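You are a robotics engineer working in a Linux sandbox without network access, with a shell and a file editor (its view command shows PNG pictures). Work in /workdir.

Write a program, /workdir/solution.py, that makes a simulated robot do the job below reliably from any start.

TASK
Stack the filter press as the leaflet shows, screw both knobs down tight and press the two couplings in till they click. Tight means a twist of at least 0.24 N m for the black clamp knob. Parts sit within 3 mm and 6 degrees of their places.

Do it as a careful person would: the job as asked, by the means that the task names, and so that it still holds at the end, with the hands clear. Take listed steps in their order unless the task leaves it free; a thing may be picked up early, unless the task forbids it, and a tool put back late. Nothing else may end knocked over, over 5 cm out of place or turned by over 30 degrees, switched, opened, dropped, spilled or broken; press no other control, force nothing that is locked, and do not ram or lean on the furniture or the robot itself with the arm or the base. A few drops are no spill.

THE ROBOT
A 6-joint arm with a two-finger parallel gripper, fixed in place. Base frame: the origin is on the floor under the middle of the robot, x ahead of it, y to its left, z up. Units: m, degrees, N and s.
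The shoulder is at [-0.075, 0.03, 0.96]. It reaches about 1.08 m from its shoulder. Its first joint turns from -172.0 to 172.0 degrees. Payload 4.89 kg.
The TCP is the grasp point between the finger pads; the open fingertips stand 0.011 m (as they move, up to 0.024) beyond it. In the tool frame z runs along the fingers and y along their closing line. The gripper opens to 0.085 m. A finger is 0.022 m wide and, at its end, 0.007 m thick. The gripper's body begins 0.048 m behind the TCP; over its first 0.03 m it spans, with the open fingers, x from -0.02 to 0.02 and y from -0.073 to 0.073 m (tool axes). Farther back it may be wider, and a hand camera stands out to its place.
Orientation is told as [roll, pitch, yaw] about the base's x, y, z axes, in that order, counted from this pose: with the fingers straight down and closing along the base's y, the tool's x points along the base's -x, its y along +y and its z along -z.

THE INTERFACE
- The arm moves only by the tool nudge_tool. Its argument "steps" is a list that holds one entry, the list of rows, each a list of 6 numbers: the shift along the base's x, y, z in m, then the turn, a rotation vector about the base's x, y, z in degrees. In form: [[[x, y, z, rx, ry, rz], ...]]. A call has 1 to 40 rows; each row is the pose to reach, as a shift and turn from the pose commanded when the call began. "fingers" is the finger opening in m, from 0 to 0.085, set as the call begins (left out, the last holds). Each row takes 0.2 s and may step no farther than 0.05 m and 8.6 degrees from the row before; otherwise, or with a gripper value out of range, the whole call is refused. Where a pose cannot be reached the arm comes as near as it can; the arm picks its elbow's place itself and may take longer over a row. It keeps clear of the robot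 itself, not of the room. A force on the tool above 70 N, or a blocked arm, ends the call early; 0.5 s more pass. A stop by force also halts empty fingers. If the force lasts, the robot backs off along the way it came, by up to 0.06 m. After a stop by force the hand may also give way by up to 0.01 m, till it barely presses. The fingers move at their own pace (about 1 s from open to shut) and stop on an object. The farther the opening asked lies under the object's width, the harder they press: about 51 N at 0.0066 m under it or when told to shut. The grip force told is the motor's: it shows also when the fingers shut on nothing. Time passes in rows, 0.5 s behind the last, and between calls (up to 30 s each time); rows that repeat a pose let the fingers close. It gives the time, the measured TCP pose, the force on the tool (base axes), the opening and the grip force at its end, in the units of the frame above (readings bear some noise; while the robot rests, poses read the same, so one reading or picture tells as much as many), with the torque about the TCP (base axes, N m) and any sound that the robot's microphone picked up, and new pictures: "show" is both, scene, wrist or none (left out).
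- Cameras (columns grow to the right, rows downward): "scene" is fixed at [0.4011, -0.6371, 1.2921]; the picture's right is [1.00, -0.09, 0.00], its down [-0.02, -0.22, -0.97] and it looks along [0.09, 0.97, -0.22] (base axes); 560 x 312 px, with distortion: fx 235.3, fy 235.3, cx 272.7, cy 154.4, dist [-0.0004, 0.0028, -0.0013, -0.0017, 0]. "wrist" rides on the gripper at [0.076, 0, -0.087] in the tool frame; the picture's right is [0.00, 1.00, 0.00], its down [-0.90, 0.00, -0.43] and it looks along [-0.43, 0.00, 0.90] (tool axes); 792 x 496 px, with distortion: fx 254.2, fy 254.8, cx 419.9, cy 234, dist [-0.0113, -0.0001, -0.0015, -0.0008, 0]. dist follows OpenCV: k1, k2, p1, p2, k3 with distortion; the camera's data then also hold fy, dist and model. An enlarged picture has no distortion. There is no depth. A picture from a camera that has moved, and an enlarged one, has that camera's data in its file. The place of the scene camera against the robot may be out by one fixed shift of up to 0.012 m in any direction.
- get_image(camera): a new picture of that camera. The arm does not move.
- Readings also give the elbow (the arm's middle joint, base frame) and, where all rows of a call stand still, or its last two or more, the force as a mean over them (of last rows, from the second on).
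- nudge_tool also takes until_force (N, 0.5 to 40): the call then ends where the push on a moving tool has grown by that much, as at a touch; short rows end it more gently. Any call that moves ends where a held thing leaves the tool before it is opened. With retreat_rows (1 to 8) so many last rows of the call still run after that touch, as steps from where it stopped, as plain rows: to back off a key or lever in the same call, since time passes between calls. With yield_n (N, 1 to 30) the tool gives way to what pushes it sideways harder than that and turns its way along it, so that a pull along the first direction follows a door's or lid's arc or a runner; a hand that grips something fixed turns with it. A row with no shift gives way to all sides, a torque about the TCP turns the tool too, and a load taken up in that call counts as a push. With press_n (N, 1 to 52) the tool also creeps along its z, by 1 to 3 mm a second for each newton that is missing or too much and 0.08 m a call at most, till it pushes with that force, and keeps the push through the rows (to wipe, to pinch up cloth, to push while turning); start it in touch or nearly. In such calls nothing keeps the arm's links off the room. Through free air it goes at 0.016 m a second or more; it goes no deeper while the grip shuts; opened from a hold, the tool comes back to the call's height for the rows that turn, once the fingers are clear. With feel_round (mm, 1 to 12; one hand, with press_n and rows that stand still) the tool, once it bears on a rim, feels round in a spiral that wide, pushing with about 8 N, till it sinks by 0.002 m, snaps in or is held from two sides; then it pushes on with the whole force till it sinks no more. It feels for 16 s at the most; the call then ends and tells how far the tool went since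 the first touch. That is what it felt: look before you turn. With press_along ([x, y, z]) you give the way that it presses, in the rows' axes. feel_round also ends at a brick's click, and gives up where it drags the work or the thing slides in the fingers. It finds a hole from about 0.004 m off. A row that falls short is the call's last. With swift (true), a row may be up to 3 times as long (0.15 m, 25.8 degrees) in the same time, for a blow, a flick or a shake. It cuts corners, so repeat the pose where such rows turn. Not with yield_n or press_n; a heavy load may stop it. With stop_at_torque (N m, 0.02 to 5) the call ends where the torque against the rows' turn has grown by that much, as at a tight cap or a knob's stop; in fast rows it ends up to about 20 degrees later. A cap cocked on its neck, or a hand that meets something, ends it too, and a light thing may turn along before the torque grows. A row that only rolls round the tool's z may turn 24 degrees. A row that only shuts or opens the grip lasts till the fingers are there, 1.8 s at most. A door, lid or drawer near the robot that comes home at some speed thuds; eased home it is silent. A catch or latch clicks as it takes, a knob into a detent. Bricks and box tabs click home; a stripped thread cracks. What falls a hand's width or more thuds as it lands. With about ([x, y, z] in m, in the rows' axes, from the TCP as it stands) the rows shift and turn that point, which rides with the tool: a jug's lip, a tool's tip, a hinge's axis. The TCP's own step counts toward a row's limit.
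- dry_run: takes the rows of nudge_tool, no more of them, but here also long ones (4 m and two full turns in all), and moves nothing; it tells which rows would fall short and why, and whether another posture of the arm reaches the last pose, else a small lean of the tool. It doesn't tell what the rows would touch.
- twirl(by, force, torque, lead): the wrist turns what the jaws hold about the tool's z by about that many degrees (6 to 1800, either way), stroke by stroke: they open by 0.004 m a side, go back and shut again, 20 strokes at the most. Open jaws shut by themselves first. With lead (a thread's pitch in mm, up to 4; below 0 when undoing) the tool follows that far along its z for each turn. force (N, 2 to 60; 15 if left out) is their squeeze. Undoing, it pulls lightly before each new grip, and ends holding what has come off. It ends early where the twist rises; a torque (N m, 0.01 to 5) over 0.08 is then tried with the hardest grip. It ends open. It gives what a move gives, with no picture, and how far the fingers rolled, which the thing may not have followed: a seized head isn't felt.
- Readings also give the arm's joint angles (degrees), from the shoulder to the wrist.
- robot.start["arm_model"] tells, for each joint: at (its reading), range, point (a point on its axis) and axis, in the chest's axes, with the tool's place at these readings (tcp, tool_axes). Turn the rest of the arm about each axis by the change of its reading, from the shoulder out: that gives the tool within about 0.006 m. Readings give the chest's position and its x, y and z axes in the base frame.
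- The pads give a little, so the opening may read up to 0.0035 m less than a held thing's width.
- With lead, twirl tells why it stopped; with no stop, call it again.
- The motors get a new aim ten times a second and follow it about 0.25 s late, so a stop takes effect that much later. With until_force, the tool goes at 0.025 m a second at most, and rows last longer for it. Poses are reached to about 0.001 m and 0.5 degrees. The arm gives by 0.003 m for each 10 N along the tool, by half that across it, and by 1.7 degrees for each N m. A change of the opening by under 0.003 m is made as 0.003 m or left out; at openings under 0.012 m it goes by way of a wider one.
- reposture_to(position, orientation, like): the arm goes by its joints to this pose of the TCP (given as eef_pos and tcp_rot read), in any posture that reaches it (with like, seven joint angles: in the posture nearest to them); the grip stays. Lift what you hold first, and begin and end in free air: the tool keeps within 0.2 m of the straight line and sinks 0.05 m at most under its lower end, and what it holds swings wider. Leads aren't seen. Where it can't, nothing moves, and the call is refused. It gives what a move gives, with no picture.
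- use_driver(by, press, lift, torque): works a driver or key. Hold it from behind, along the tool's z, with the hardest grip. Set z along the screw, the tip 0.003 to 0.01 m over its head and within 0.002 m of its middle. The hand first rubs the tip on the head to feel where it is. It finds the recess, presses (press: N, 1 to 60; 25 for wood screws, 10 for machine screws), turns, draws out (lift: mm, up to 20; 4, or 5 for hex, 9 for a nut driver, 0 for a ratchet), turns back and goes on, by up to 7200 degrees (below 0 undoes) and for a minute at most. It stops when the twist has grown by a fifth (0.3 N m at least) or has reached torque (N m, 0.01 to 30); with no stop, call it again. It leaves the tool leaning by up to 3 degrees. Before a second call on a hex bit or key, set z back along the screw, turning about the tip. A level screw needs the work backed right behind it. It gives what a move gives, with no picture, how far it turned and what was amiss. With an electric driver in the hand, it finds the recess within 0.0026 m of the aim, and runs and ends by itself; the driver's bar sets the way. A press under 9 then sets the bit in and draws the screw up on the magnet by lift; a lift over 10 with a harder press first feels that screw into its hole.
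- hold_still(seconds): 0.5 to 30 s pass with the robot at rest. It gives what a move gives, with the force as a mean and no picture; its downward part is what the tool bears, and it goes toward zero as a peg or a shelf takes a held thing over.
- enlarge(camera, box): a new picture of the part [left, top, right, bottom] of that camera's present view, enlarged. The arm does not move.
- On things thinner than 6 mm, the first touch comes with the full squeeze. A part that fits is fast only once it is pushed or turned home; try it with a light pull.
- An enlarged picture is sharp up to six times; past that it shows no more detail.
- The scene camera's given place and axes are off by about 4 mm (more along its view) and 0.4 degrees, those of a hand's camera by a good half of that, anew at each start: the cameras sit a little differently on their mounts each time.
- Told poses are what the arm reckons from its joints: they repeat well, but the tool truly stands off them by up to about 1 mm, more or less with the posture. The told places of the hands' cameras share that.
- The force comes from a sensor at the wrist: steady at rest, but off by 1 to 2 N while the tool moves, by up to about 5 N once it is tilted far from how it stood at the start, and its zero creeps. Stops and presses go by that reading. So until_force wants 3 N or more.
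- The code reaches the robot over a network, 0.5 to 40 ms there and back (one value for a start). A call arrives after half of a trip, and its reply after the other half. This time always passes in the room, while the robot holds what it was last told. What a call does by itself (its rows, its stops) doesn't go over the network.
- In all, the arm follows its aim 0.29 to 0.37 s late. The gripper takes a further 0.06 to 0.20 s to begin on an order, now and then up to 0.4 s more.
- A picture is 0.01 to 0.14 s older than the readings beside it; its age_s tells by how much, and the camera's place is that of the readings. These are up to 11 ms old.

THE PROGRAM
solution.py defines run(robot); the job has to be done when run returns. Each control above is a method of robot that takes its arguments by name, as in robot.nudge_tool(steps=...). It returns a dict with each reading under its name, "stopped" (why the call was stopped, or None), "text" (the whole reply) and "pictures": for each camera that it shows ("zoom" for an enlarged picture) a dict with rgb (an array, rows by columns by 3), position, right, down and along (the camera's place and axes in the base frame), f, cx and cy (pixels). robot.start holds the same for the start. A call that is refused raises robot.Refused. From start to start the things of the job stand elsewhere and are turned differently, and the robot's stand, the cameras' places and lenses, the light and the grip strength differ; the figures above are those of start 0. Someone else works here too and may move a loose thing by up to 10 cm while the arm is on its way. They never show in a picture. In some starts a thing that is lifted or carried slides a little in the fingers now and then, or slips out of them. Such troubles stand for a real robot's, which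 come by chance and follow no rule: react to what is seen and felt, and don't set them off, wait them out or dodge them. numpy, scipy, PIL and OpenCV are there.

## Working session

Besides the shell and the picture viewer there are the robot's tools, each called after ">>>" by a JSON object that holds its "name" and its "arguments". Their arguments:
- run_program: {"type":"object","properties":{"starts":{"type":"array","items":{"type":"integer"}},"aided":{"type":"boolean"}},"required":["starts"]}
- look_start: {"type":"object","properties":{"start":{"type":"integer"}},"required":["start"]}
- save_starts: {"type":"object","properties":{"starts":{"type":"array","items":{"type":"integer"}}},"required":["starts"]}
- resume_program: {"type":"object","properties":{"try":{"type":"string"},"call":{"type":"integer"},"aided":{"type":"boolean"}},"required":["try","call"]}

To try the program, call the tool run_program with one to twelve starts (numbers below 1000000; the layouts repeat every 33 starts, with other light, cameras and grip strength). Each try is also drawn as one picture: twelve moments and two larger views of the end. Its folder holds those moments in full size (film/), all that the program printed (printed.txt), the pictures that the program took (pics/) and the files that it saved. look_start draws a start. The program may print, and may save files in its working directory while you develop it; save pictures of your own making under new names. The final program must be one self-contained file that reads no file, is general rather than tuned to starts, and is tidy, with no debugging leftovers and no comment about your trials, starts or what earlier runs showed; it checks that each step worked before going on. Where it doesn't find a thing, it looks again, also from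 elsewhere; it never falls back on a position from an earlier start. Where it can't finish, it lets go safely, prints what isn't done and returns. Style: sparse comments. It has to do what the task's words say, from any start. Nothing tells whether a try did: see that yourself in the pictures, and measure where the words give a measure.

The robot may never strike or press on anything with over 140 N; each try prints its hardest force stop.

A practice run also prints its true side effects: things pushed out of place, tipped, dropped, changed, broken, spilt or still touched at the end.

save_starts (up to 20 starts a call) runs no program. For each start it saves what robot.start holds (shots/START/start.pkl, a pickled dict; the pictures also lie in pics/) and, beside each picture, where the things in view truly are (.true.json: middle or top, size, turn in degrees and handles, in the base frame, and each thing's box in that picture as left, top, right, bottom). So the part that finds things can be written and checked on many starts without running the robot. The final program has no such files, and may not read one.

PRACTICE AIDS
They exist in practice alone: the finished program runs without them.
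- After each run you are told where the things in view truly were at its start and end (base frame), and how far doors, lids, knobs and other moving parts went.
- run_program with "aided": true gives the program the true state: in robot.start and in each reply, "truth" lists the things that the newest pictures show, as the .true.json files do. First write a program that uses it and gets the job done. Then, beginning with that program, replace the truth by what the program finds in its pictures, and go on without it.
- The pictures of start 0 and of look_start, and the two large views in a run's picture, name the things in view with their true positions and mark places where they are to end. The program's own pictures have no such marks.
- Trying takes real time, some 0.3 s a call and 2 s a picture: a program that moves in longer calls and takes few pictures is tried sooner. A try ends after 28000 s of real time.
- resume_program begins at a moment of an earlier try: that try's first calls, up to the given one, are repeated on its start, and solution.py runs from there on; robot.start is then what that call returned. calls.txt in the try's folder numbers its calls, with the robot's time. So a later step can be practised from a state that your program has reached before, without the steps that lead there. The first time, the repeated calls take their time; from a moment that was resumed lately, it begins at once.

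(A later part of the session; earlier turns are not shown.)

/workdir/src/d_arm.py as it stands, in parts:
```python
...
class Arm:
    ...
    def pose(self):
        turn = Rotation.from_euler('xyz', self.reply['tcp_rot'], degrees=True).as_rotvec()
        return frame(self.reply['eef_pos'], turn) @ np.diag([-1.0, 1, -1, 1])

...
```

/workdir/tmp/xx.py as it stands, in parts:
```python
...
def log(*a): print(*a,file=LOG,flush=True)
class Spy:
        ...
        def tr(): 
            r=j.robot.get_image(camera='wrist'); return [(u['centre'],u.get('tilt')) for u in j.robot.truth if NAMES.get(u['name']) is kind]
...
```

```bash
cd /workdir; cp -r src tmp/src028; cat > tmp/tr.sh <<'E'
#!/bin/bash
# tr.sh run_start before : show context of troubles
grep -v "changed by as much" /workdir/runs/$1/log.txt | grep -B${2:-4} -A${3:-0} "TROUBLE\|UNKNOWN\|passed its limit\|Traceback" | cut -c1-${4:-190} | sed 's/nudge_tool //; s/; the commanded pose.*\(\[\|p=\)/ &/'
E
chmod +x tmp/tr.sh; for s in 0 3 4 6; do echo "=== $s"; tmp/tr.sh 028_start$s 4; done
```

```text
=== 0
#398   measure press q0.83 d=[-0.01  0.09  0.  ] r=[0.   0.   0.06] 
#400 t586 s11 sight q0.94 off [-0.12  0.54 -0.02] err [-1.21  0.31  0.55] seat err [-1.09 -0.23  0.57]
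--- #400 fit_next 12 knob
#404   measure knob NONE
TROUBLE the knob is not where it was
--
#556 t1176 s15 insert 
#562   measure press q0.78 d=[ 0.15 -0.09  0.  ] r=[ 0.    0.   -0.06] 
#563   measure head plate q0.75 d=[0.17 0.06 0.09] r=[0.   0.   0.09] err [-0.51  0.63 -0.34]
#567 t1196 s15 lower short 12.9 F=[ 0.4 -0.1  0.3] d=[ 1.21  0.07 12.89] r=[0.   0.   0.38]
      #579 stop=stopped in row 3: the force on the tool passed its limit at 70 N (the  ['heard: snap'] p=[0.6613, 0.5055, 0.9193] F=[-1.1, -0.9, 2.7] open=0.0 
=== 3
--- #0 take_stock 0 blue plate
#39 t52 s0 calibrate floor 0.7393 mount [ 75.1    0.45 -87.63]
#51 t73 s0 survey cpu 30 leaflets [0.73] loose 16/16 blu0.69 blu0.64 blu0.59 whi0.60 yel0.70 yel0.65 yel0.63 bla0.56 bro0.69 hea0.76 sle0.62 sle0.58 kno0.66 kno0.64 gre0.55 red0.60
   UNKNOWN {'name': 'white sleeve', 'centre': [0.742, 0.317, 0.751], 'size': [0.018, 0.018, 0.022], 'yaw': -6.0, 'tilt': 0}
--
#63 t122 s0 measure_held red coupling q0.69 d=[ 0.01 -0.9  -0.85] r=[ 0.01 -0.08 -0.28] err [-0.67  0.63  0.2 ]
#63 t122 s0 pick_up red coupling direct=False opening=0.0164 F=31.9 lean=4
#66 t128 s0 measure_held red coupling q0.71 d=[ 0.04 -0.02  0.21] r=[ 0.   -0.39 -0.06] err [ 0.1  -0.06  0.24]
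#67 t130 s0 lower short 14.7 F=[0.  0.  0.3] d=[ 0.14  0.24 14.67] r=[ 0.1   0.17 -0.28]
TROUBLE the red coupling may not lie flat
--- #69 take_stock 0 blue plate
TROUBLE the press is not where it was
--- #87 take_stock 0 blue plate
#102 t192 s0 survey cpu 24 leaflets [0.83] loose 16/16 blu0.75 blu0.74 blu0.71 whi0.64 yel0.87 yel0.81 yel0.73 bla0.56 bro0.64 hea0.79 sle0.64 sle0.55 kno0.63 kno0.61 gre0.57 red0.58
   UNKNOWN {'name': 'white sleeve', 'centre': [0.742, 0.313, 0.751], 'size': [0.018, 0.018, 0.022], 'yaw': -7.0, 'tilt': 0}
--
#404   measure press q0.84 d=[ 0.5  -0.15  0.  ] r=[0.   0.   0.02] 
#406 t641 s9 sight q0.99 off [-0.09  0.13 -2.17] err [ 0.43  0.71 -1.9 ] seat err [0.52 0.58 0.28]
--- #406 fit_next 10 sleeve
#410   measure sleeve NONE
TROUBLE the sleeve is not where it was
--- #410 take_stock 10 sleeve
#426 t675 s10 survey cpu 12 leaflets [0.68] loose 6/6 sle0.60 sle0.56 kno0.77 kno0.59 gre0.57 red0.53
   UNKNOWN {'name': 'white sleeve', 'centre': [0.634, 0.188, 0.751], 'size': [0.018, 0.018, 0.022], 'yaw': 33.0, 'tilt': 0}
   UNKNOWN {'name': 'white sleeve', 'centre': [0.742, 0.313, 0.751], 'size': [0.018, 0.018, 0.022], 'yaw': -7.0, 'tilt': 0}
--- #426 fit_next 10 sleeve
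#430   measure sleeve NONE
TROUBLE the sleeve is not where it was
--- #430 take_stock 10 sleeve
#446 t720 s10 survey cpu 15 leaflets [0.82] loose 6/6 sle0.66 sle0.62 kno0.71 kno0.59 gre0.56 red0.58
   UNKNOWN {'name': 'green outlet coupling', 'centre': [0.542, 0.367, 0.748], 'size': [0.017, 0.017, 0.046], 'yaw': 103.0, 'tilt': 90}
--
#568 t1246 s14 tighten 
#569 t1247 s14 retighten 
--- #569 fit_next 14 green coupling
#573   measure green coupling NONE
TROUBLE the green coupling is not where it was
--- #573 take_stock 14 green coupling
TROUBLE the press is not where it was
=== 4
#511 t1089 s14 plug_in True
#511 t1089 s14 insert 
#517   measure press q0.77 d=[0.32 0.21 0.  ] r=[ 0.    0.   -0.11] 
#521 t1108 s14 lower short 12.9 F=[0.6 0.1 0. ] d=[ 0.71  0.01 12.87] r=[ 0.  0. -0.]
      #530 stop=stopped in row 3: the force on the tool passed its limit at 70 N (the  ['heard: snap'] p=[0.5836, 0.4976, 0.83] F=[0.5, -1.1, 0.9] open=0.0 
--
#576 t1184 s15 insert 
#582   measure press q0.82 d=[-0.08  0.2   0.  ] r=[ 0.    0.   -0.06] 
#583   measure head plate q0.72 d=[-0.67 -0.01 -1.73] r=[0.   0.   0.34] err [ 0.66 -0.09 -1.53]
#587 t1204 s15 lower short 12.6 F=[ 1.  -0.2  1.1] d=[-0.06  0.19 12.57] r=[ 0.    0.   -0.04]
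      #599 stop=stopped in row 4: the force on the tool passed its limit at 75 N (the  ['heard: snap'] p=[0.6249, 0.5402, 0.9197] F=[-0.9, -1.4, 3.4] open=0.0 
=== 6
#187 t304 s5 lower short 0.0 F=[ 0.2 -0.1  0.2] d=[0.12 0.14 0.08] r=[-0.03 -0.22 -0.05]
#191 t308 s5 measure_held yellow frame q0.96 d=[-0.05  0.09  0.3 ] r=[ 0.21  0.15 -0.  ] err [-0.83 -0.19 -0.4 ]
#191 t308 s5 pick_up yellow frame direct=True opening=0.0559 F=25.6 lean=0
      #192 stop=stopped in row 7: the held thing left the tool ; the commanded pose is  [] p=[0.3098, 0.7311, 0.8113] F=[-1.0, -0.1, -0.4] open=0.0516 
TROUBLE stopped in row 7: the held thing left the tool; the commanded pose is now the measured one
--
#549 t1206 s14 plug_in True
#549 t1206 s14 insert 
#555   measure press q0.81 d=[ 0.09 -0.04  0.  ] r=[0.   0.   0.07] 
#559 t1226 s14 lower short 13.5 F=[ 0.6 -0.4  1.5] d=[ 0.23  0.35 13.53] r=[-0.    0.28  0.3 ]
      #572 stop=stopped in row 4: the force on the tool passed its limit at 95 N (the  ['heard: snap'] p=[0.5477, 0.534, 0.8296] F=[-1.8, -3.4, 6.1] open=0.0 
--
#577   measure red coupling q0.66 d=[-0.12  1.06  0.  ] r=[-0.    0.   -0.35] err [-0.72  0.57 -0.53]
#580 t1260 s15 lower short 0.0 F=[ 0.5 -0.3  1. ] d=[0.65 0.89 0.  ] r=[0.31 0.01 0.36]
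#584 t1265 s15 measure_held red coupling q0.84 d=[-0.93 -0.08  0.73] r=[-0.02  0.13  0.01] err [-0.6   0.8  -2.25]
#584 t1265 s15 pick_up red coupling direct=True opening=0.0165 F=26.1 lean=45
TROUBLE the red coupling is not in the fingers as it should be
--- #588 take_stock 15 red coupling
#602 t1300 s15 survey cpu 3 leaflets [1.0] loose 0/1 
   UNKNOWN {'name': 'red inlet coupling', 'centre': [0.661, 0.476, 1.074], 'size': [0.017, 0.017, 0.046], 'yaw': -160.0, 'tilt': 35}
   UNKNOWN {'name': 'red inlet coupling', 'centre': [0.795, 0.216, 1.074], 'size': [0.017, 0.017, 0.046], 'yaw': 178.0, 'tilt': 36}
--
#606 t1311 s15 lower short 0.0 F=[ 0.3 -1.   1.6] d=[-0.19 -0.04  0.69] r=[ 0.05 -0.15  0.08]
#608 t1314 s15 put_down 
--- #608 fit_next 15 red coupling
#612   measure red coupling NONE
TROUBLE the red coupling is not where it was
```

```bash
cd /workdir; wc -l src/*.py; cat src/a_geometry.py src/b_parts.py
```

```text
  128 src/a_geometry.py
  133 src/b_parts.py
  245 src/c_vision.py
  180 src/d_arm.py
  208 src/e_plan.py
  451 src/f_job.py
 1345 total
"""Assembles the filter press: the stack, two sleeves, two knobs and two couplings."""
from copy import copy
from dataclasses import dataclass
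from functools import lru_cache
from itertools import islice, product

import cv2
import numpy as np
from scipy import ndimage
from scipy.spatial.transform import Rotation

MM = 1e-3
DEG = np.pi / 180
UP = np.array([0.0, 0.0, 1.0])
inv, norm = np.linalg.inv, np.linalg.norm


class Trouble(Exception):
    """A step went wrong; it may be tried again."""


# ---------------------------------------------------------------- geometry

def heading(angle):
    return np.array([np.cos(angle), np.sin(angle), 0.0])


def bearing(vector):
    return np.arctan2(vector[1], vector[0])


def wrap(angle, period=2 * np.pi):
    return (angle + period / 2) % period - period / 2


def frame(origin=(0, 0, 0), turn=(0, 0, 0)):
    pose = np.eye(4)
    pose[:3, :3] = cv2.Rodrigues(np.array(turn, float))[0]
    pose[:3, 3] = origin
    return pose


def turn_between(a, b):
    return Rotation.from_matrix(b[:3, :3] @ a[:3, :3].T).as_rotvec()


def nudged(pose, shift=(0, 0, 0), turn=(0, 0, 0)):
    """The pose shifted and turned about its own origin, in base axes."""
    return frame(pose[:3, 3] + shift, turn) @ frame(-pose[:3, 3]) @ pose


def apply(pose, points):
    return np.asarray(points) @ pose[:3, :3].T + pose[:3, 3]


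def tool_pose(position, azimuth, lean=0.0):
    """The camera stands out towards azimuth; the fingers lean that way from straight down."""
    return frame(position, azimuth * UP) @ frame(turn=(0, -lean, 0)) @ np.diag([1.0, -1, -1, 1])


def circle(radius, x=0, y=0, corners=32):
    angle = np.arange(corners) * 2 * np.pi / corners
    return np.c_[x + radius * np.cos(angle), y + radius * np.sin(angle)]


def rectangle(x0, x1, y0, y1):
    return np.array([[x0, y0], [x1, y0], [x1, y1], [x0, y1]], float)


def hull(outline):
    return outline[cv2.convexHull(np.float32(outline), returnPoints=False)[:, 0]]


def trace(outline, height, step):
    """Evenly spaced points and tangents along a closed outline."""
    sides = np.roll(outline, -1, 0) - outline
    lengths = norm(sides, axis=1)
    ends = np.cumsum(lengths)
    count = max(12, int(ends[-1] / step))
    way = (np.arange(count) + 0.5) * ends[-1] / count
    side = np.searchsorted(ends, way)
    tangents = sides[side] / lengths[side, None]
    points = outline[side] + (way - ends[side] + lengths[side])[:, None] * tangents
    return np.c_[points, np.full(count, height)], np.c_[tangents, np.zeros(count)]


class Solid:
    """Prisms (outline, bottom, top) along z with flat marks (outline, height) on them, in mm."""

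    def __init__(self, prisms, marks=(), step=2.0):
        self.step = step * MM
        self.prisms, self.faces = [], []
        for outline, bottom, top in prisms:
            corners = hull(outline) * MM
            sides = np.roll(corners, -1, 0) - corners
            normals = np.c_[sides[:, 1], -sides[:, 0]] / norm(sides, axis=1)[:, None]
            walls = np.c_[normals, np.zeros(len(sides)), -(normals * corners).sum(1)]
            self.prisms.append((corners, bottom * MM, top * MM))
            self.faces.append(np.r_[walls, [[0, 0, -1, bottom * MM], [0, 0, 1, -top * MM]]])
        rims = [(outline, z) for outline, *ends in prisms for z in ends] + list(marks)
        self.rims = [trace(outline * MM, z * MM, self.step) for outline, z in rims]
        self.cloud = np.vstack([points for points, _ in self.rims])

    def hides(self, points, eye):
        hidden = np.zeros(len(points), bool)
        for faces in self.faces:
            a = points @ faces[:, :3].T + faces[:, 3] + 0.2 * MM
            b = faces[:, :3] @ eye + faces[:, 3] + 0.2 * MM
            crossing = a / np.where(a == b, 1e-12, a - b)
            enter = np.where(a > 0, np.where(b > 0, 2, crossing), 0).max(1)
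            leave = np.where((a <= 0) & (b > 0), crossing, 1).min(1)
            hidden |= enter < leave
        return hidden

    def edges(self, eye):
        """Points and tangents of the edges that show from eye."""
        pieces = list(self.rims)
        for (corners, bottom, top), faces in zip(self.prisms, self.faces):
            facing = faces[:-2, :3] @ eye + faces[:-2, 3] > 0
            heights = np.arange(bottom + self.step / 2, top, self.step)
            upright = np.tile(UP, (len(heights), 1))
            for corner in corners[facing != np.roll(facing, 1)]:
                pieces.append((np.r_[corner, 0] + heights[:, None] * UP, upright))
        points, tangents = map(np.vstack, zip(*pieces))
        shown = ~self.hides(points, eye)
        return points[shown], tangents[shown]


# ---------------------------------------------------------------- the parts

# Bounds on log red/green, log blue/green and log green, each less that of the bench top.
COLOURS = {
    'bench': ((-0.07, -0.07, -1.2), (0.07, 0.07, 0.6)),
    'blue': ((-2.0, 0.33, -2.0), (0.15, 2.0, 1.0)),
    'yellow': ((0.08, -4.0, -1.0), (0.6, -0.55, 1.0)),
    'brown': ((0.27, -0.52, -1.0), (0.62, -0.16, 0.6)),
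    'red': ((0.55, -0.3, -3.0), (4.0, 0.5, 0.5)),
    'pink': ((0.26, -0.15, -3.0), (4.0, 0.4, 1.0)),
    'green': ((-3.0, -1.5, -2.0), (-0.14, -0.14, 0.6)),
    'white': ((0.05, -0.02, -0.2), (0.25, 0.22, 2.0)),
    'steel': ((0.05, -0.02, -0.7), (0.25, 0.22, 2.0)),
    'black': ((0.06, -0.03, -4.0), (0.26, 0.22, -0.25)),
}
ROD_Y, ROD_TOP, PLATEN_TOP, SOCKET_X, SOCKET_TOP, STEM = 45, 154, 36, -60, 32, 12
PLATE = hull(np.r_[rectangle(-20, 20, -28, 28), circle(11, ROD_Y), circle(11, -ROD_Y)])
STAR = circle(1, corners=24) * np.tile([[18.0], [15.6]], (12, 1))


@dataclass(eq=False)
class Kind:
    name: str
    form: str
    solid: Solid
    probes: list     # (colour, points) that tell it from its look-alikes
    rests: list      # ways to lie on the bench: pose, height of its outline, range of its turn
    height: float = 0.0
    width: float = 0.0
    match: float = 0.55    # the share of its edges that has to show


def spots(outline, z):
    return np.c_[outline, np.full(len(outline), z)] * MM


def lying(radius, length):
    pose = frame((-length / 2 * MM, 0, radius * MM), (0, 90 * DEG, 0))
    return [(frame(turn=yaw * UP) @ pose, radius * MM, 180 * DEG) for yaw in (0, np.pi)]


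def plate(name, colour, height, middle=None, rings=()):
    holes = [circle(4.8, ROD_Y), circle(4.8, -ROD_Y)] + [circle(r) for r in rings]
    solid = Solid([(PLATE, 0, height)], [(hole, height) for hole in holes], 2.5)
    face = np.r_[circle(4, 31, corners=6), circle(4, -31, corners=6)]
    probes = [(colour, spots(face, height))]
    if middle:
        probes.append((middle, spots(circle(10.5, corners=8), height)))
    rests = [(frame(), height * MM, 180 * DEG)]
    return Kind(name, 'plate', solid, probes, rests, height * MM, 56 * MM)


def coupling(name, colour):
    barbs = [(circle(5), z) for z in (34, 38, 42)]
    solid = Solid([(circle(4.5), 0.3, STEM), (circle(8), STEM + 0.2, 29.5), (circle(4.2), 29.5, 46)],
                  barbs + [(circle(2.7), 46)], 1.2)
    probes = [(colour, spots(circle(6.5, corners=8), 24)), (colour, spots(circle(3.4, corners=6), 40))]
    return Kind(name, 'coupling', solid, probes, lying(8, 42), 46 * MM, 16 * MM, 0.48)


def press_part(prisms, marks=()):
    foot = [(rectangle(-74.5, 50, -84, 84), 0, 12), (circle(10.5, SOCKET_X), 12, SOCKET_TOP)]
    solid = Solid(foot + prisms, [(circle(5.6, SOCKET_X), SOCKET_TOP), *marks], 3.0)
    probes = [('steel', spots(np.r_[circle(12, -40, 60, 6), circle(12, -40, -60, 6)], 12))]
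    return Kind('press', 'press', solid, probes, [(frame(), 12 * MM, 180 * DEG)], width=120 * MM)


BLUE = plate('blue plate', 'blue', 10)
YELLOW = plate('yellow frame', 'yellow', 10, rings=[22])
WHITE_PAD = plate('white pad', 'white', 4, 'white')
BLACK_PAD = plate('black pad', 'black', 4, 'black')
BROWN_PAD = plate('brown pad', 'brown', 4, 'brown')
HEAD = plate('head plate', 'steel', 14, 'pink', rings=[5, 9, 12])
SLEEVE = Kind('sleeve', 'sleeve', Solid([(circle(9), 0, 22)], [(circle(5.5), 22)], 1.2),
              [('white', spots(circle(7.1, corners=8), 22))],
              [(frame(), 22 * MM, 1 * DEG)], 22 * MM, 18 * MM)
KNOB = Kind('knob', 'knob', Solid([(circle(10), 0, 8), (STAR, 8, 21)], [(circle(4.5), 21)], 1.5),
            [('black', spots(circle(10, corners=8), 21))],
            [(frame(), 21 * MM, 30 * DEG)], 21 * MM, 35 * MM)
GREEN = coupling('green coupling', 'green')
RED = coupling('red coupling', 'red')
BASE = press_part([])
PRESS = press_part([(PLATE[:, ::-1], 12, PLATEN_TOP), (circle(4, 0, ROD_Y), PLATEN_TOP, ROD_TOP),
                    (circle(4, 0, -ROD_Y), PLATEN_TOP, ROD_TOP)], [(circle(3.85), PLATEN_TOP)])
LEAFLET = Kind('leaflet', 'leaflet', Solid([(rectangle(0, 300, -210, 210), 0, 3)], step=10),
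               [('steel', spots(rectangle(8, 110, -195, 195), 3))],
               [(frame((0, 0, 2 * MM), (0, -60 * DEG, 0)), 3 * MM, 120 * DEG)], width=420 * MM)

PADS = [WHITE_PAD, BLACK_PAD, BROWN_PAD]
STACK = [BLUE, WHITE_PAD, YELLOW, BLUE, BLACK_PAD, YELLOW, BLUE, BROWN_PAD, YELLOW, HEAD]
RECIPE = STACK + [SLEEVE, SLEEVE, KNOB, KNOB, GREEN, RED]


def seat_in_press(step):
    kind = RECIPE[step]
    level = PLATEN_TOP * MM + sum(part.height for part in STACK[:step])
    if kind.form == 'plate':
        return frame(level * UP, 90 * DEG * UP)
    if kind is GREEN:
        return frame(np.array([SOCKET_X, 0, SOCKET_TOP - STEM]) * MM)
    if kind is RED:
        return frame((level - STEM * MM) * UP)
    return frame((0, (-1) ** step * ROD_Y * MM, level + SLEEVE.height * (kind is KNOB)))


@dataclass(eq=False)
class Thing:
    kind: Kind
    pose: np.ndarray
    quality: float = 0.0

    @property
    def cloud(self):
        return apply(self.pose, self.kind.solid.cloud)

    @property
    def middle(self):
        return apply(self.pose, self.kind.height / 2 * UP)

    def carried(self, pose):
        return Thing(self.kind, pose @ self.pose, self.quality)

    def same_as(self, other, tolerance):
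        if norm(self.middle - other.middle) > tolerance:
            return False
        gaps = norm(self.cloud[::8, None] - other.cloud, axis=2).min(1)
        return gaps.max() < tolerance + self.kind.solid.step / 2

    def hides(self, points, eye):
        back = inv(self.pose)
        return self.kind.solid.hides(apply(back, points), apply(back, eye))
```

```bash
cd /workdir; cat src/c_vision.py src/d_arm.py
```

```text
# ---------------------------------------------------------------- vision

def fingertip(opening):
    """How far the fingertips stand beyond the TCP."""
    return np.sqrt(0.0575 ** 2 - (opening / 2 - 0.0055) ** 2) - 0.033


class View:
    """A picture of the hand camera; mount is the camera's pose in tool axes."""

    def __init__(self, picture, tool, opening, mount):
        self.tool, self.opening, self.load = tool, opening, []
        self.focal = np.array([picture['f'], picture.get('fy', picture['f'])])
        self.centre = np.array([picture['cx'], picture['cy']]) - 0.5
        self.distortion = picture.get('dist', np.zeros(5))
        self.remount(mount)
        self.image = cv2.GaussianBlur(np.float32(picture['rgb']), (0, 0), 0.8)
        self.size = np.array(self.image.shape[1::-1])
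        self.tone = self.bench_tone()

    def remount(self, mount):
        self.camera = self.tool @ mount
        self.eye = self.camera[:3, 3]

    def in_tool_axes(self):
        view = copy(self)
        view.tool, view.load = frame(), []
        view.remount(inv(self.tool) @ self.camera)
        return view

    @staticmethod
    def tones(rgb):
        red, green, blue = np.moveaxis(np.log(rgb + 4), -1, 0)
        return np.stack([red - green, blue - green, green], -1)

    def bench_tone(self):
        """The bench top is the largest pale green area."""
        tones = self.tones(cv2.blur(self.image, (4, 4))[:self.size[1] * 6 // 10:4, ::4]).reshape(-1, 3)
        pale = tones[(np.abs(tones[:, :2] + 0.1) < 0.2).all(1) & (tones[:, 2] > 3.8)]
        if len(pale) < 100:
            return np.median(tones, 0)
        tone = np.median(pale[np.argsort(pale[:, 0] + pale[:, 1])[:len(pale) // 6]], 0)
        for _ in range(4):
            distance = norm(pale[:, :2] - tone[:2], axis=1)
            tone = np.median(pale[distance <= max(0.05, distance.min())], 0)
        return tone

    def project(self, points):
        local = (points - self.eye) @ self.camera[:3, :3]
        depth = np.maximum(local[..., 2], 0.01)
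        x, y = np.clip(local[..., 0] / depth, -2, 2), np.clip(local[..., 1] / depth, -2, 2)
        k1, k2, p1, p2, k3 = self.distortion
        r2 = x * x + y * y
        k = 1 + r2 * (k1 + r2 * (k2 + r2 * k3))
        bent = [x * k + 2 * p1 * x * y + p2 * (r2 + 2 * x * x),
                y * k + 2 * p2 * x * y + p1 * (r2 + 2 * y * y)]
        return np.stack(bent, -1) * self.focal + self.centre

    def sees(self, points, blockers=()):
        pixels = self.project(points)
        seen = ((pixels > 3) & (pixels < self.size - 4)).all(-1)
        seen &= (points - self.eye) @ self.camera[:3, 2] > 0.03
        back, tip = inv(self.tool), fingertip(self.opening)
        eye, local = apply(back, self.eye), apply(back, points)
        for x in (12 * MM, 0, -12 * MM):
            part = (eye[0] - x) / np.maximum(eye[0] - local[..., 0], 1e-6)
            y, z = (eye[i] + part * (local[..., i] - eye[i]) for i in (1, 2))
            beside = np.abs(y) - self.opening / 2
            finger = (beside > -1 * MM) & (beside < 16 * MM + 0.8 * (tip - z)) & (z < tip + 2 * MM)
            seen &= ~((part < 1) & (finger | (z < np.minimum(np.abs(y) / 2 - 44 * MM, -30 * MM))))
        for blocker in [*self.load, *blockers]:
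            seen[seen] = ~blocker.hides(points[seen], self.eye)
        return seen

    def sample(self, pixels):
        count = pixels.size // 2
        grid = np.resize(np.float32(pixels), (count // 256 + 1, 256, 2))
        colours = cv2.remap(self.image, grid, None, cv2.INTER_LINEAR, None, cv2.BORDER_REPLICATE)
        return colours.reshape(-1, 3)[:count].reshape(*pixels.shape[:-1], 3)

    def is_colour(self, colour, points, shaded=False):
        tones = self.tones(self.sample(self.project(points))) - self.tone
        low, high = COLOURS[colour]
        return ((tones > low) & (tones < high))[..., :2 if shaded else 3].all(-1)

    def edge_offsets(self, points, tangents, reach):
        """How far the nearest edge lies from each point, and the way in which that counts."""
        pixels = self.project(points)
        slopes = np.stack([self.project(points + axis) - pixels for axis in np.eye(3) * 1e-5], -1)
        along = np.einsum('nij,nj->ni', slopes, tangents)
        along /= norm(along, axis=1)[:, None] + 1e-12
        across = along[:, ::-1] * [1, -1]
        way = np.einsum('nij,ni->nj', slopes, across) / 1e-5
        scale = norm(way, axis=1) + 1e-9
        span = np.clip(reach * np.median(scale), 1.5, 30)
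        steps = np.arange(-int(2 * span) - 3, int(2 * span) + 4) / 2
        line = pixels[:, None] + steps[:, None] * across[:, None]
        profile = sum(self.sample(line + k * along[:, None]) for k in (-1.2, 0, 1.2)) / 3
        slope = norm(profile[:, 2:] - profile[:, :-2], axis=2)
        before, here, after, steps = slope[:, :-2], slope[:, 1:-1], slope[:, 2:], steps[2:-2]
        merit = np.sqrt(here) * np.exp(-(steps / span) ** 2)
        merit *= (here >= after) & (here > before) & (here > 4)
        best = np.arange(len(points)), merit.argmax(1)
        bend = np.minimum(before[best] - 2 * here[best] + after[best], -1e-6)
        offsets = steps[best[1]] + 0.25 * (before[best] - after[best]) / bend
        noise = np.hypot(0.15 * MM, 0.45 / scale)
        return np.where(merit[best] > 0, offsets / scale, 1.0), way / scale[:, None], noise


FLAT = np.array([20 * MM, 20 * MM, 0, 0, 0, 20 * DEG])
LEVEL = np.array([20 * MM, 20 * MM, 10 * MM, 0, 0, 20 * DEG])
FREE = np.array([5 * MM, 5 * MM, 5 * MM, 4 * DEG, 4 * DEG, 5 * DEG])
HELD = np.array([5 * MM, 1 * MM, 5 * MM, 1 * DEG, 8 * DEG, 1.5 * DEG])


def fit(thing, views, slack, reach=3 * MM, blockers=(), mount=None):
    """Moves the thing's edges onto those in the views; a given mount is adjusted with it."""
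    pose, total = thing.pose, np.zeros(12)
    slack = np.r_[slack, np.repeat([6 * MM, 0.6 * DEG], 3) * (mount is not None)]
    free = slack > 0
    for reach in np.geomspace(reach, 0.8 * MM, 4 + 2 * int(reach > 5 * MM)):
        rows, offsets, noises = [], [], []
        for view in views:
            points, tangents = thing.kind.solid.edges(apply(inv(pose), view.eye))
            points, tangents = apply(pose, points), tangents @ pose[:3, :3].T
            seen = view.sees(points, blockers)
            if seen.sum() < 0.25 * len(seen):
                continue
            points, axes = points[seen], view.camera[:3, :3]
            offset, way, noise = view.edge_offsets(points, tangents[seen], reach)
            rows.append(np.c_[way, np.cross(points - pose[:3, 3], way),
                              -way @ axes, -np.cross(points - view.eye, way) @ axes])
            offsets.append(offset)
            noises.append(noise)
        if not rows:
            return Thing(thing.kind, thing.pose)
        noise = np.concatenate(noises)
        rows, offset = np.vstack(rows)[:, free] / noise[:, None], np.concatenate(offsets) / noise
        prior, change = 9 / slack[free] ** 2, np.zeros(12)
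        for i in range(7):
            width = np.maximum(1.5, reach * 0.7 ** i / noise)
            weighted = rows.T / (1 + ((offset - rows @ change[free]) / width) ** 2) ** 2
            change[free] = np.linalg.solve(weighted @ rows + np.diag(prior),
                                           weighted @ offset - prior * total[free])
        total += change
        pose = nudged(pose, change[:3], change[3:6])
        if mount is not None:
            mount[:] = mount @ frame(change[6:9], change[9:])
            for view in views:
                view.remount(mount)
    return Thing(thing.kind, pose, np.mean(np.abs(offset - rows @ change[free]) < 1.8))


def coloured_right(thing, views, blockers=(), shaded=False):
    for colour, points in thing.kind.probes:
        points = apply(thing.pose, points)
        votes = np.concatenate([view.is_colour(colour, points, shaded)[view.sees(points, blockers)]
                                for view in views])
        if len(votes) < len(points) / 2 or votes.mean() < 0.55:
            return False
    return True


def level_grid(low, high, level, cell):
    x, y = np.meshgrid(np.arange(low[0], high[0], cell), np.arange(low[1], high[1], cell),
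                       indexing='ij')
    return np.stack([x, y, np.full(x.shape, level)], -1)


def patches(view, kind, centre, half, level, blockers):
    """The areas near centre that have the kind's colour and are not too broad for it."""
    grid = level_grid(centre - half, centre + half, level, 3 * MM)
    mask = np.uint8(view.is_colour(kind.probes[0][0], grid))
    broad = np.ones((int(2.2 * kind.width / (3 * MM)) | 1,) * 2)
    mask = cv2.morphologyEx(mask, cv2.MORPH_TOPHAT, broad, borderValue=0)
    mask = ndimage.binary_opening(mask, np.ones((2, 2)))
    mask &= norm(grid - view.eye, axis=-1) < 2.6 * (view.eye[2] - level)
    mask[mask] = view.sees(grid[mask], blockers)
    labels, _ = ndimage.label(mask, np.ones((3, 3)))
    areas = [grid[box][labels[box] == i + 1] for i, box in enumerate(ndimage.find_objects(labels))]
    return [area for area in areas if len(area) * (3 * MM) ** 2 > 0.1 * kind.width ** 2]


def edge_field(view, grid):
    """The direction of edges as a doubled angle, so that their sign does not count."""
    image = view.sample(view.project(grid))
    field = ((cv2.Sobel(image, -1, 0, 1) + 1j * cv2.Sobel(image, -1, 1, 0)) ** 2).sum(-1)
    field *= view.sees(grid) / (np.abs(field) + 60 ** 2)
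    return cv2.GaussianBlur(np.float32(np.dstack([field.real, field.imag])), (0, 0), 0.8)


def search(view, kind, centre, half, floor, blockers=()):
    """Likely poses of a kind near centre: its outline is slid over the areas of its colour."""
    found = []
    for rest, level, span in kind.rests:
        points, tangents = kind.solid.edges(apply(inv(rest), 3 * UP))
        points, tangents = apply(rest, points), tangents @ rest[:3, :3].T
        near = (np.abs(points[:, 2] - level - 4 * MM) < 5 * MM) & (np.abs(tangents[:, 2]) < 0.5)
        radius = norm(points[near, :2], axis=1).max()
        cell = np.clip(radius / 22, 1 * MM, 3.5 * MM)
        margin = int(radius / cell) + 2
        yaws = bearing(centre) + np.arange(-span / 2, span / 2, 2.4 * cell / radius)
        templates = np.zeros((len(yaws), 2 * margin + 1, 2 * margin + 1, 2), np.float32)
        for template, yaw in zip(templates, yaws):
            at = np.round(apply(frame(turn=yaw * UP), points[near])[:, :2] / cell).astype(int)
            twice = 2 * (bearing(tangents[near].T) + yaw)
            np.add.at(template, tuple(at.T + margin), -np.c_[np.cos(twice), np.sin(twice)] / len(at))
        for area in patches(view, kind, centre, half, floor + level, blockers):
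            border = (margin + 6) * cell
            grid = level_grid(area.min(0) - border, area.max(0) + border, floor + level, cell)
            field = edge_field(view, grid)
            scores = [cv2.matchTemplate(field, template, cv2.TM_CCORR) for template in templates]
            best, turn = np.max(scores, 0), np.argmax(scores, 0)
            peaks = (best == ndimage.maximum_filter(best, max(5, margin // 2))) & (best > 0.14)
            for i, j in np.argwhere(peaks):
                place = grid[i + margin, j + margin] - level * UP
                found.append(Thing(kind, frame(place, yaws[turn[i, j]] * UP) @ rest, best[i, j]))
    found.sort(key=lambda thing: -thing.quality)
    return list(islice((thing for thing in found if coloured_right(thing, [view], blockers)), 6))


def recognise(kind, count, views, centre, half, floor, blockers=(), lifts=(0, 13 * MM)):
    """Up to count things of a kind near centre, on the floor or lifted off it."""
    guesses = [(guess, view.eye) for view in views
               for guess in search(view, kind, centre, half, floor + np.mean(lifts), blockers)]
    tried, found, slack = [], [], LEVEL if len(views) > 1 else FLAT
    for guess, eye in sorted(guesses, key=lambda pair: -pair[0].quality):
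        ray = guess.middle - eye
        for lift in lifts:
            start = Thing(kind, nudged(guess.pose, ray / ray[2] * (lift - np.mean(lifts))))
            if any(start.same_as(other, 3 * MM) for other in tried):
                continue
            thing = fit(start, views, slack, 4 * MM + 2 * kind.solid.step, blockers)
            tried += [start, thing]
            play = 4 * MM + kind.solid.step
            resting = -play < thing.cloud[:, 2].min() - floor < max(lifts) + play
            if thing.quality > kind.match and resting and coloured_right(thing, views, blockers):
                rivals = [old for old in found if norm(old.middle - thing.middle) < 0.9 * kind.width]
                if all(old.quality < thing.quality for old in rivals):
                    found = [old for old in found if old not in rivals] + [thing]
        if sum(thing.quality > 0.82 for thing in found) >= count:
            break
    return sorted(found, key=lambda thing: -thing.quality)[:count]


# ---------------------------------------------------------------- the arm

def box_skin(low, high, step):
    axes = [np.linspace(a, b, int(np.ceil(abs(b - a) / step)) + 1) for a, b in zip(low, high)]
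    points = np.stack(np.meshgrid(*axes, indexing='ij'), -1).reshape(-1, 3)
    return points[((points == low) | (points == high)).any(1)]


@lru_cache(maxsize=None)
def hand_cloud(opening):
    """Points on the hand in tool axes; opening in whole mm."""
    side, tip = opening / 2, fingertip(opening * MM) / MM
    half = np.r_[box_skin((-11, side, tip - 7), (11, side + 7.5, tip), 4),
                 box_skin((-11, side, tip - 40), (11, side + 14, tip - 7), 5),
                 box_skin((-20, side, -60), (20, side + 33, tip - 40), 7),
                 box_skin((-21, 0, -102), (21, 64 + opening / 7, -50), 7)]
    barrel = [spots(circle(41, corners=36), z) / MM for z in range(-210, -99, 10)]
    camera = box_skin((38, -18, -125), (103, 18, -78), 7)
    counterweight = box_skin((-57, -22, -122), (-28, 22, -81), 7)
    return np.vstack([half, half * [1, -1, 1], camera, counterweight, *barrel]) * MM


BOWL = np.vstack([spots(circle(50 * np.sin(a), corners=n), -50 * np.cos(a))
                  for a, n in ((0, 1), (0.45, 6), (0.9, 12), (1.45, 16))])


class Arm:
    LOW = np.array([-165, -11, 9, -60, 15, -172]) * DEG
    HIGH = np.array([165, 108, 158, 265, 165, 172]) * DEG

    def __init__(self, robot):
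        model = robot.start['arm_model']
        point, axis = np.array(model['point']), np.array(model['axis'])
        self.robot, self.reply = robot, robot.start
        self.hub = np.array(robot.start['chest position']) + point[0]
        self.upper = norm(np.cross(point[3] - point[1], axis[1]))
        self.fore = norm(np.cross(point[4] - point[3], axis[1]))
        self.side = (point[5] - point[0]) @ axis[1]
        self.wrist = abs((point[6] - point[5]) @ axis[5])
        self.hand = (model['tcp'] - point[5]) @ axis[6]
        self.aim = self.pose
        picture = robot.start['pictures']['wrist']
        axes = Rotation.from_matrix(np.c_[picture['right'], picture['down'], picture['along']])
        self.mount = inv(self.pose) @ frame(picture['position'], axes.as_rotvec())

    @property
    def pose(self):
        turn = Rotation.from_euler('xyz', self.reply['tcp_rot'], degrees=True).as_rotvec()
        return frame(self.reply['eef_pos'], turn) @ np.diag([-1.0, 1, -1, 1])

    @property
    def opening(self):
        return self.reply['opening']

    @property
    def force(self):
        return np.array(self.reply['ft_force'])

    @property
    def clicked(self):
        return any(line.startswith('heard') and ('snap' in line or 'click' in line)
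                   for line in self.reply['text'].splitlines())

    def joints(self, pose):
        x, y, z, position = pose[:3].T
        w = position - self.hand * z - self.hub
        swing = bearing(w) - np.arcsin(min(1, self.side / norm(w[:2])))
        out, across = heading(swing), heading(swing + np.pi / 2)
        link = np.cross(z, across)
        link /= norm(link) + 1e-12
        v = w - self.wrist * link
        bend = ((v @ out) ** 2 + v[2] ** 2 - self.upper ** 2 - self.fore ** 2)
        elbow = np.arccos(np.clip(bend / (2 * self.upper * self.fore), -1, 1))
        shoulder = np.arctan2(v @ out, v[2]) - np.arctan2(self.fore * np.sin(elbow),
                                                          self.upper + self.fore * np.cos(elbow))
        return np.array([swing, shoulder, elbow, shoulder + elbow + np.arctan2(link[2], link @ out),
                         np.arccos(z @ across), np.arctan2(link @ y, -link @ x)])

    def reaches(self, pose):
        joints = self.joints(pose)
        return (joints > self.LOW).all() and (joints < self.HIGH).all()

    def links(self, joints):
        """The tool's pose and points along the forearm and wrist."""
        out, across = heading(joints[0]), heading(joints[0] + np.pi / 2)
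        pitches = np.cumsum([joints[1], joints[2], np.pi / 2 - joints[3]])
        upper, fore, link = (np.sin(a) * out + np.cos(a) * UP for a in pitches)
        z = np.cos(joints[4]) * across + np.sin(joints[4]) * np.cross(across, link)
        x = frame(turn=joints[5] * z)[:3, :3] @ -link
        first = self.hub + self.upper * upper + self.fore * fore
        second = first + self.side * across
        third = second + self.wrist * link
        pose = np.eye(4)
        pose[:3] = np.c_[x, np.cross(z, x), z, third + self.hand * z]
        spans = [(first - 0.25 * fore, first, 14), (first - 0.02 * across, second, 9),
                 (second - 0.02 * link, third, 7), (third - 0.02 * z, third + 0.04 * z, 4)]
        return pose, np.vstack([np.linspace(*span) for span in spans])

    def body(self, pose, opening):
        bones = self.links(self.joints(pose))[1]
        return np.r_[apply(pose, hand_cloud(round(opening / MM))),
                     (bones[:, None] + BOWL).reshape(-1, 3)]

    def sweep(self, start, goal, step=0.04):
        """The poses passed when every joint turns evenly."""
        a, b = self.joints(start), self.joints(goal)
        count = int(norm(goal[:3, 3] - start[:3, 3]) / step + np.abs(b - a).max() / (12 * DEG)) + 1
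        while True:
            poses = [self.links(q)[0] for q in np.linspace(a, b, count + 1)]
            worst = max(max(norm(q[:3, 3] - p[:3, 3]) / step, norm(turn_between(p, q)) / (7.5 * DEG))
                        for p, q in zip(poses, poses[1:]))
            if worst <= 1:
                return poses[1:]
            count = int(count * worst) + 1

    def send(self, poses, **options):
        """Moves through the poses; tells whether a touch that was asked for ended the move."""
        poses = list(poses) + poses[-1:]
        while poses:
            turns = [turn_between(self.aim, pose) / DEG for pose in poses[:40]]
            count = next((i for i, turn in enumerate(turns) if norm(turn) > 160), len(turns))
            rows = [[*(pose[:3, 3] - self.aim[:3, 3]).tolist(), *turn.tolist()]
                    for pose, turn in zip(poses[:count], turns)]
            self.reply = self.robot.nudge_tool(steps=[rows], **options)
            self.aim, poses = poses[count - 1], poses[count:]
            stopped = self.reply['stopped']
            short = 'out of reach' in self.reply['text']
            if stopped or short or 'press_n' in options:
                self.aim = self.pose
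            felt = stopped and 'feel_round' in options and 'left the tool' not in stopped
            if felt or stopped and 'as much as was asked' in stopped:
                return True
            if stopped or short:
                raise Trouble(stopped or 'a pose was out of reach')
        return False

    def follow(self, stations):
        poses = []
        for start, goal in zip([self.aim] + stations, stations):
            if not np.allclose(start, goal):
                poses += self.sweep(start, goal) + [goal]
        self.send(poses or [self.aim])

    def line(self, goal, step=0.03, **options):
        shift, turn = goal[:3, 3] - self.aim[:3, 3], turn_between(self.aim, goal)
        count = int(max(norm(shift) / step, norm(turn) / (7.5 * DEG))) + 1
        parts = np.arange(1, count + 1) / count
        return self.send([nudged(self.aim, t * shift, t * turn) for t in parts], **options)

    def rise(self, height, step=0.03, **options):
        return self.line(nudged(self.aim, height * UP), step, **options)

    def steer(self, goal, step=0.03, **options):
        """Goes to goal, making up for how far the tool stands off its aim."""
        pose = self.pose
        aim = nudged(self.aim, goal[:3, 3] - pose[:3, 3], turn_between(pose, goal))
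        return self.line(aim, step, **options)

    def fingers(self, opening):
        self.send([self.aim] * 3, fingers=float(opening))

    def look(self):
        picture = self.robot.get_image(camera='wrist')['pictures']['wrist']
        return View(picture, self.pose, self.opening, self.mount)

    def zoom(self, view, points):
        """An enlarged picture of these points, or the view itself if that gains little."""
        pixels = np.clip(view.project(points), 0, view.size)
        scale = max(1 / 5.5, 1.15 * (np.ptp(pixels, axis=0) / view.size).max())
        if scale > 0.8:
            return view
        middle, size = (pixels.min(0) + pixels.max(0)) / 2, scale * view.size
        corner = np.clip(middle - size / 2, 0, view.size - size)
        box = np.round(np.r_[corner, corner + size]).astype(int).tolist()
        picture = self.robot.enlarge(camera='wrist', box=box)['pictures']['zoom']
        zoom = View(picture, self.pose, self.opening, self.mount)
        zoom.load, zoom.tone = view.load, view.tone
        return zoom
```

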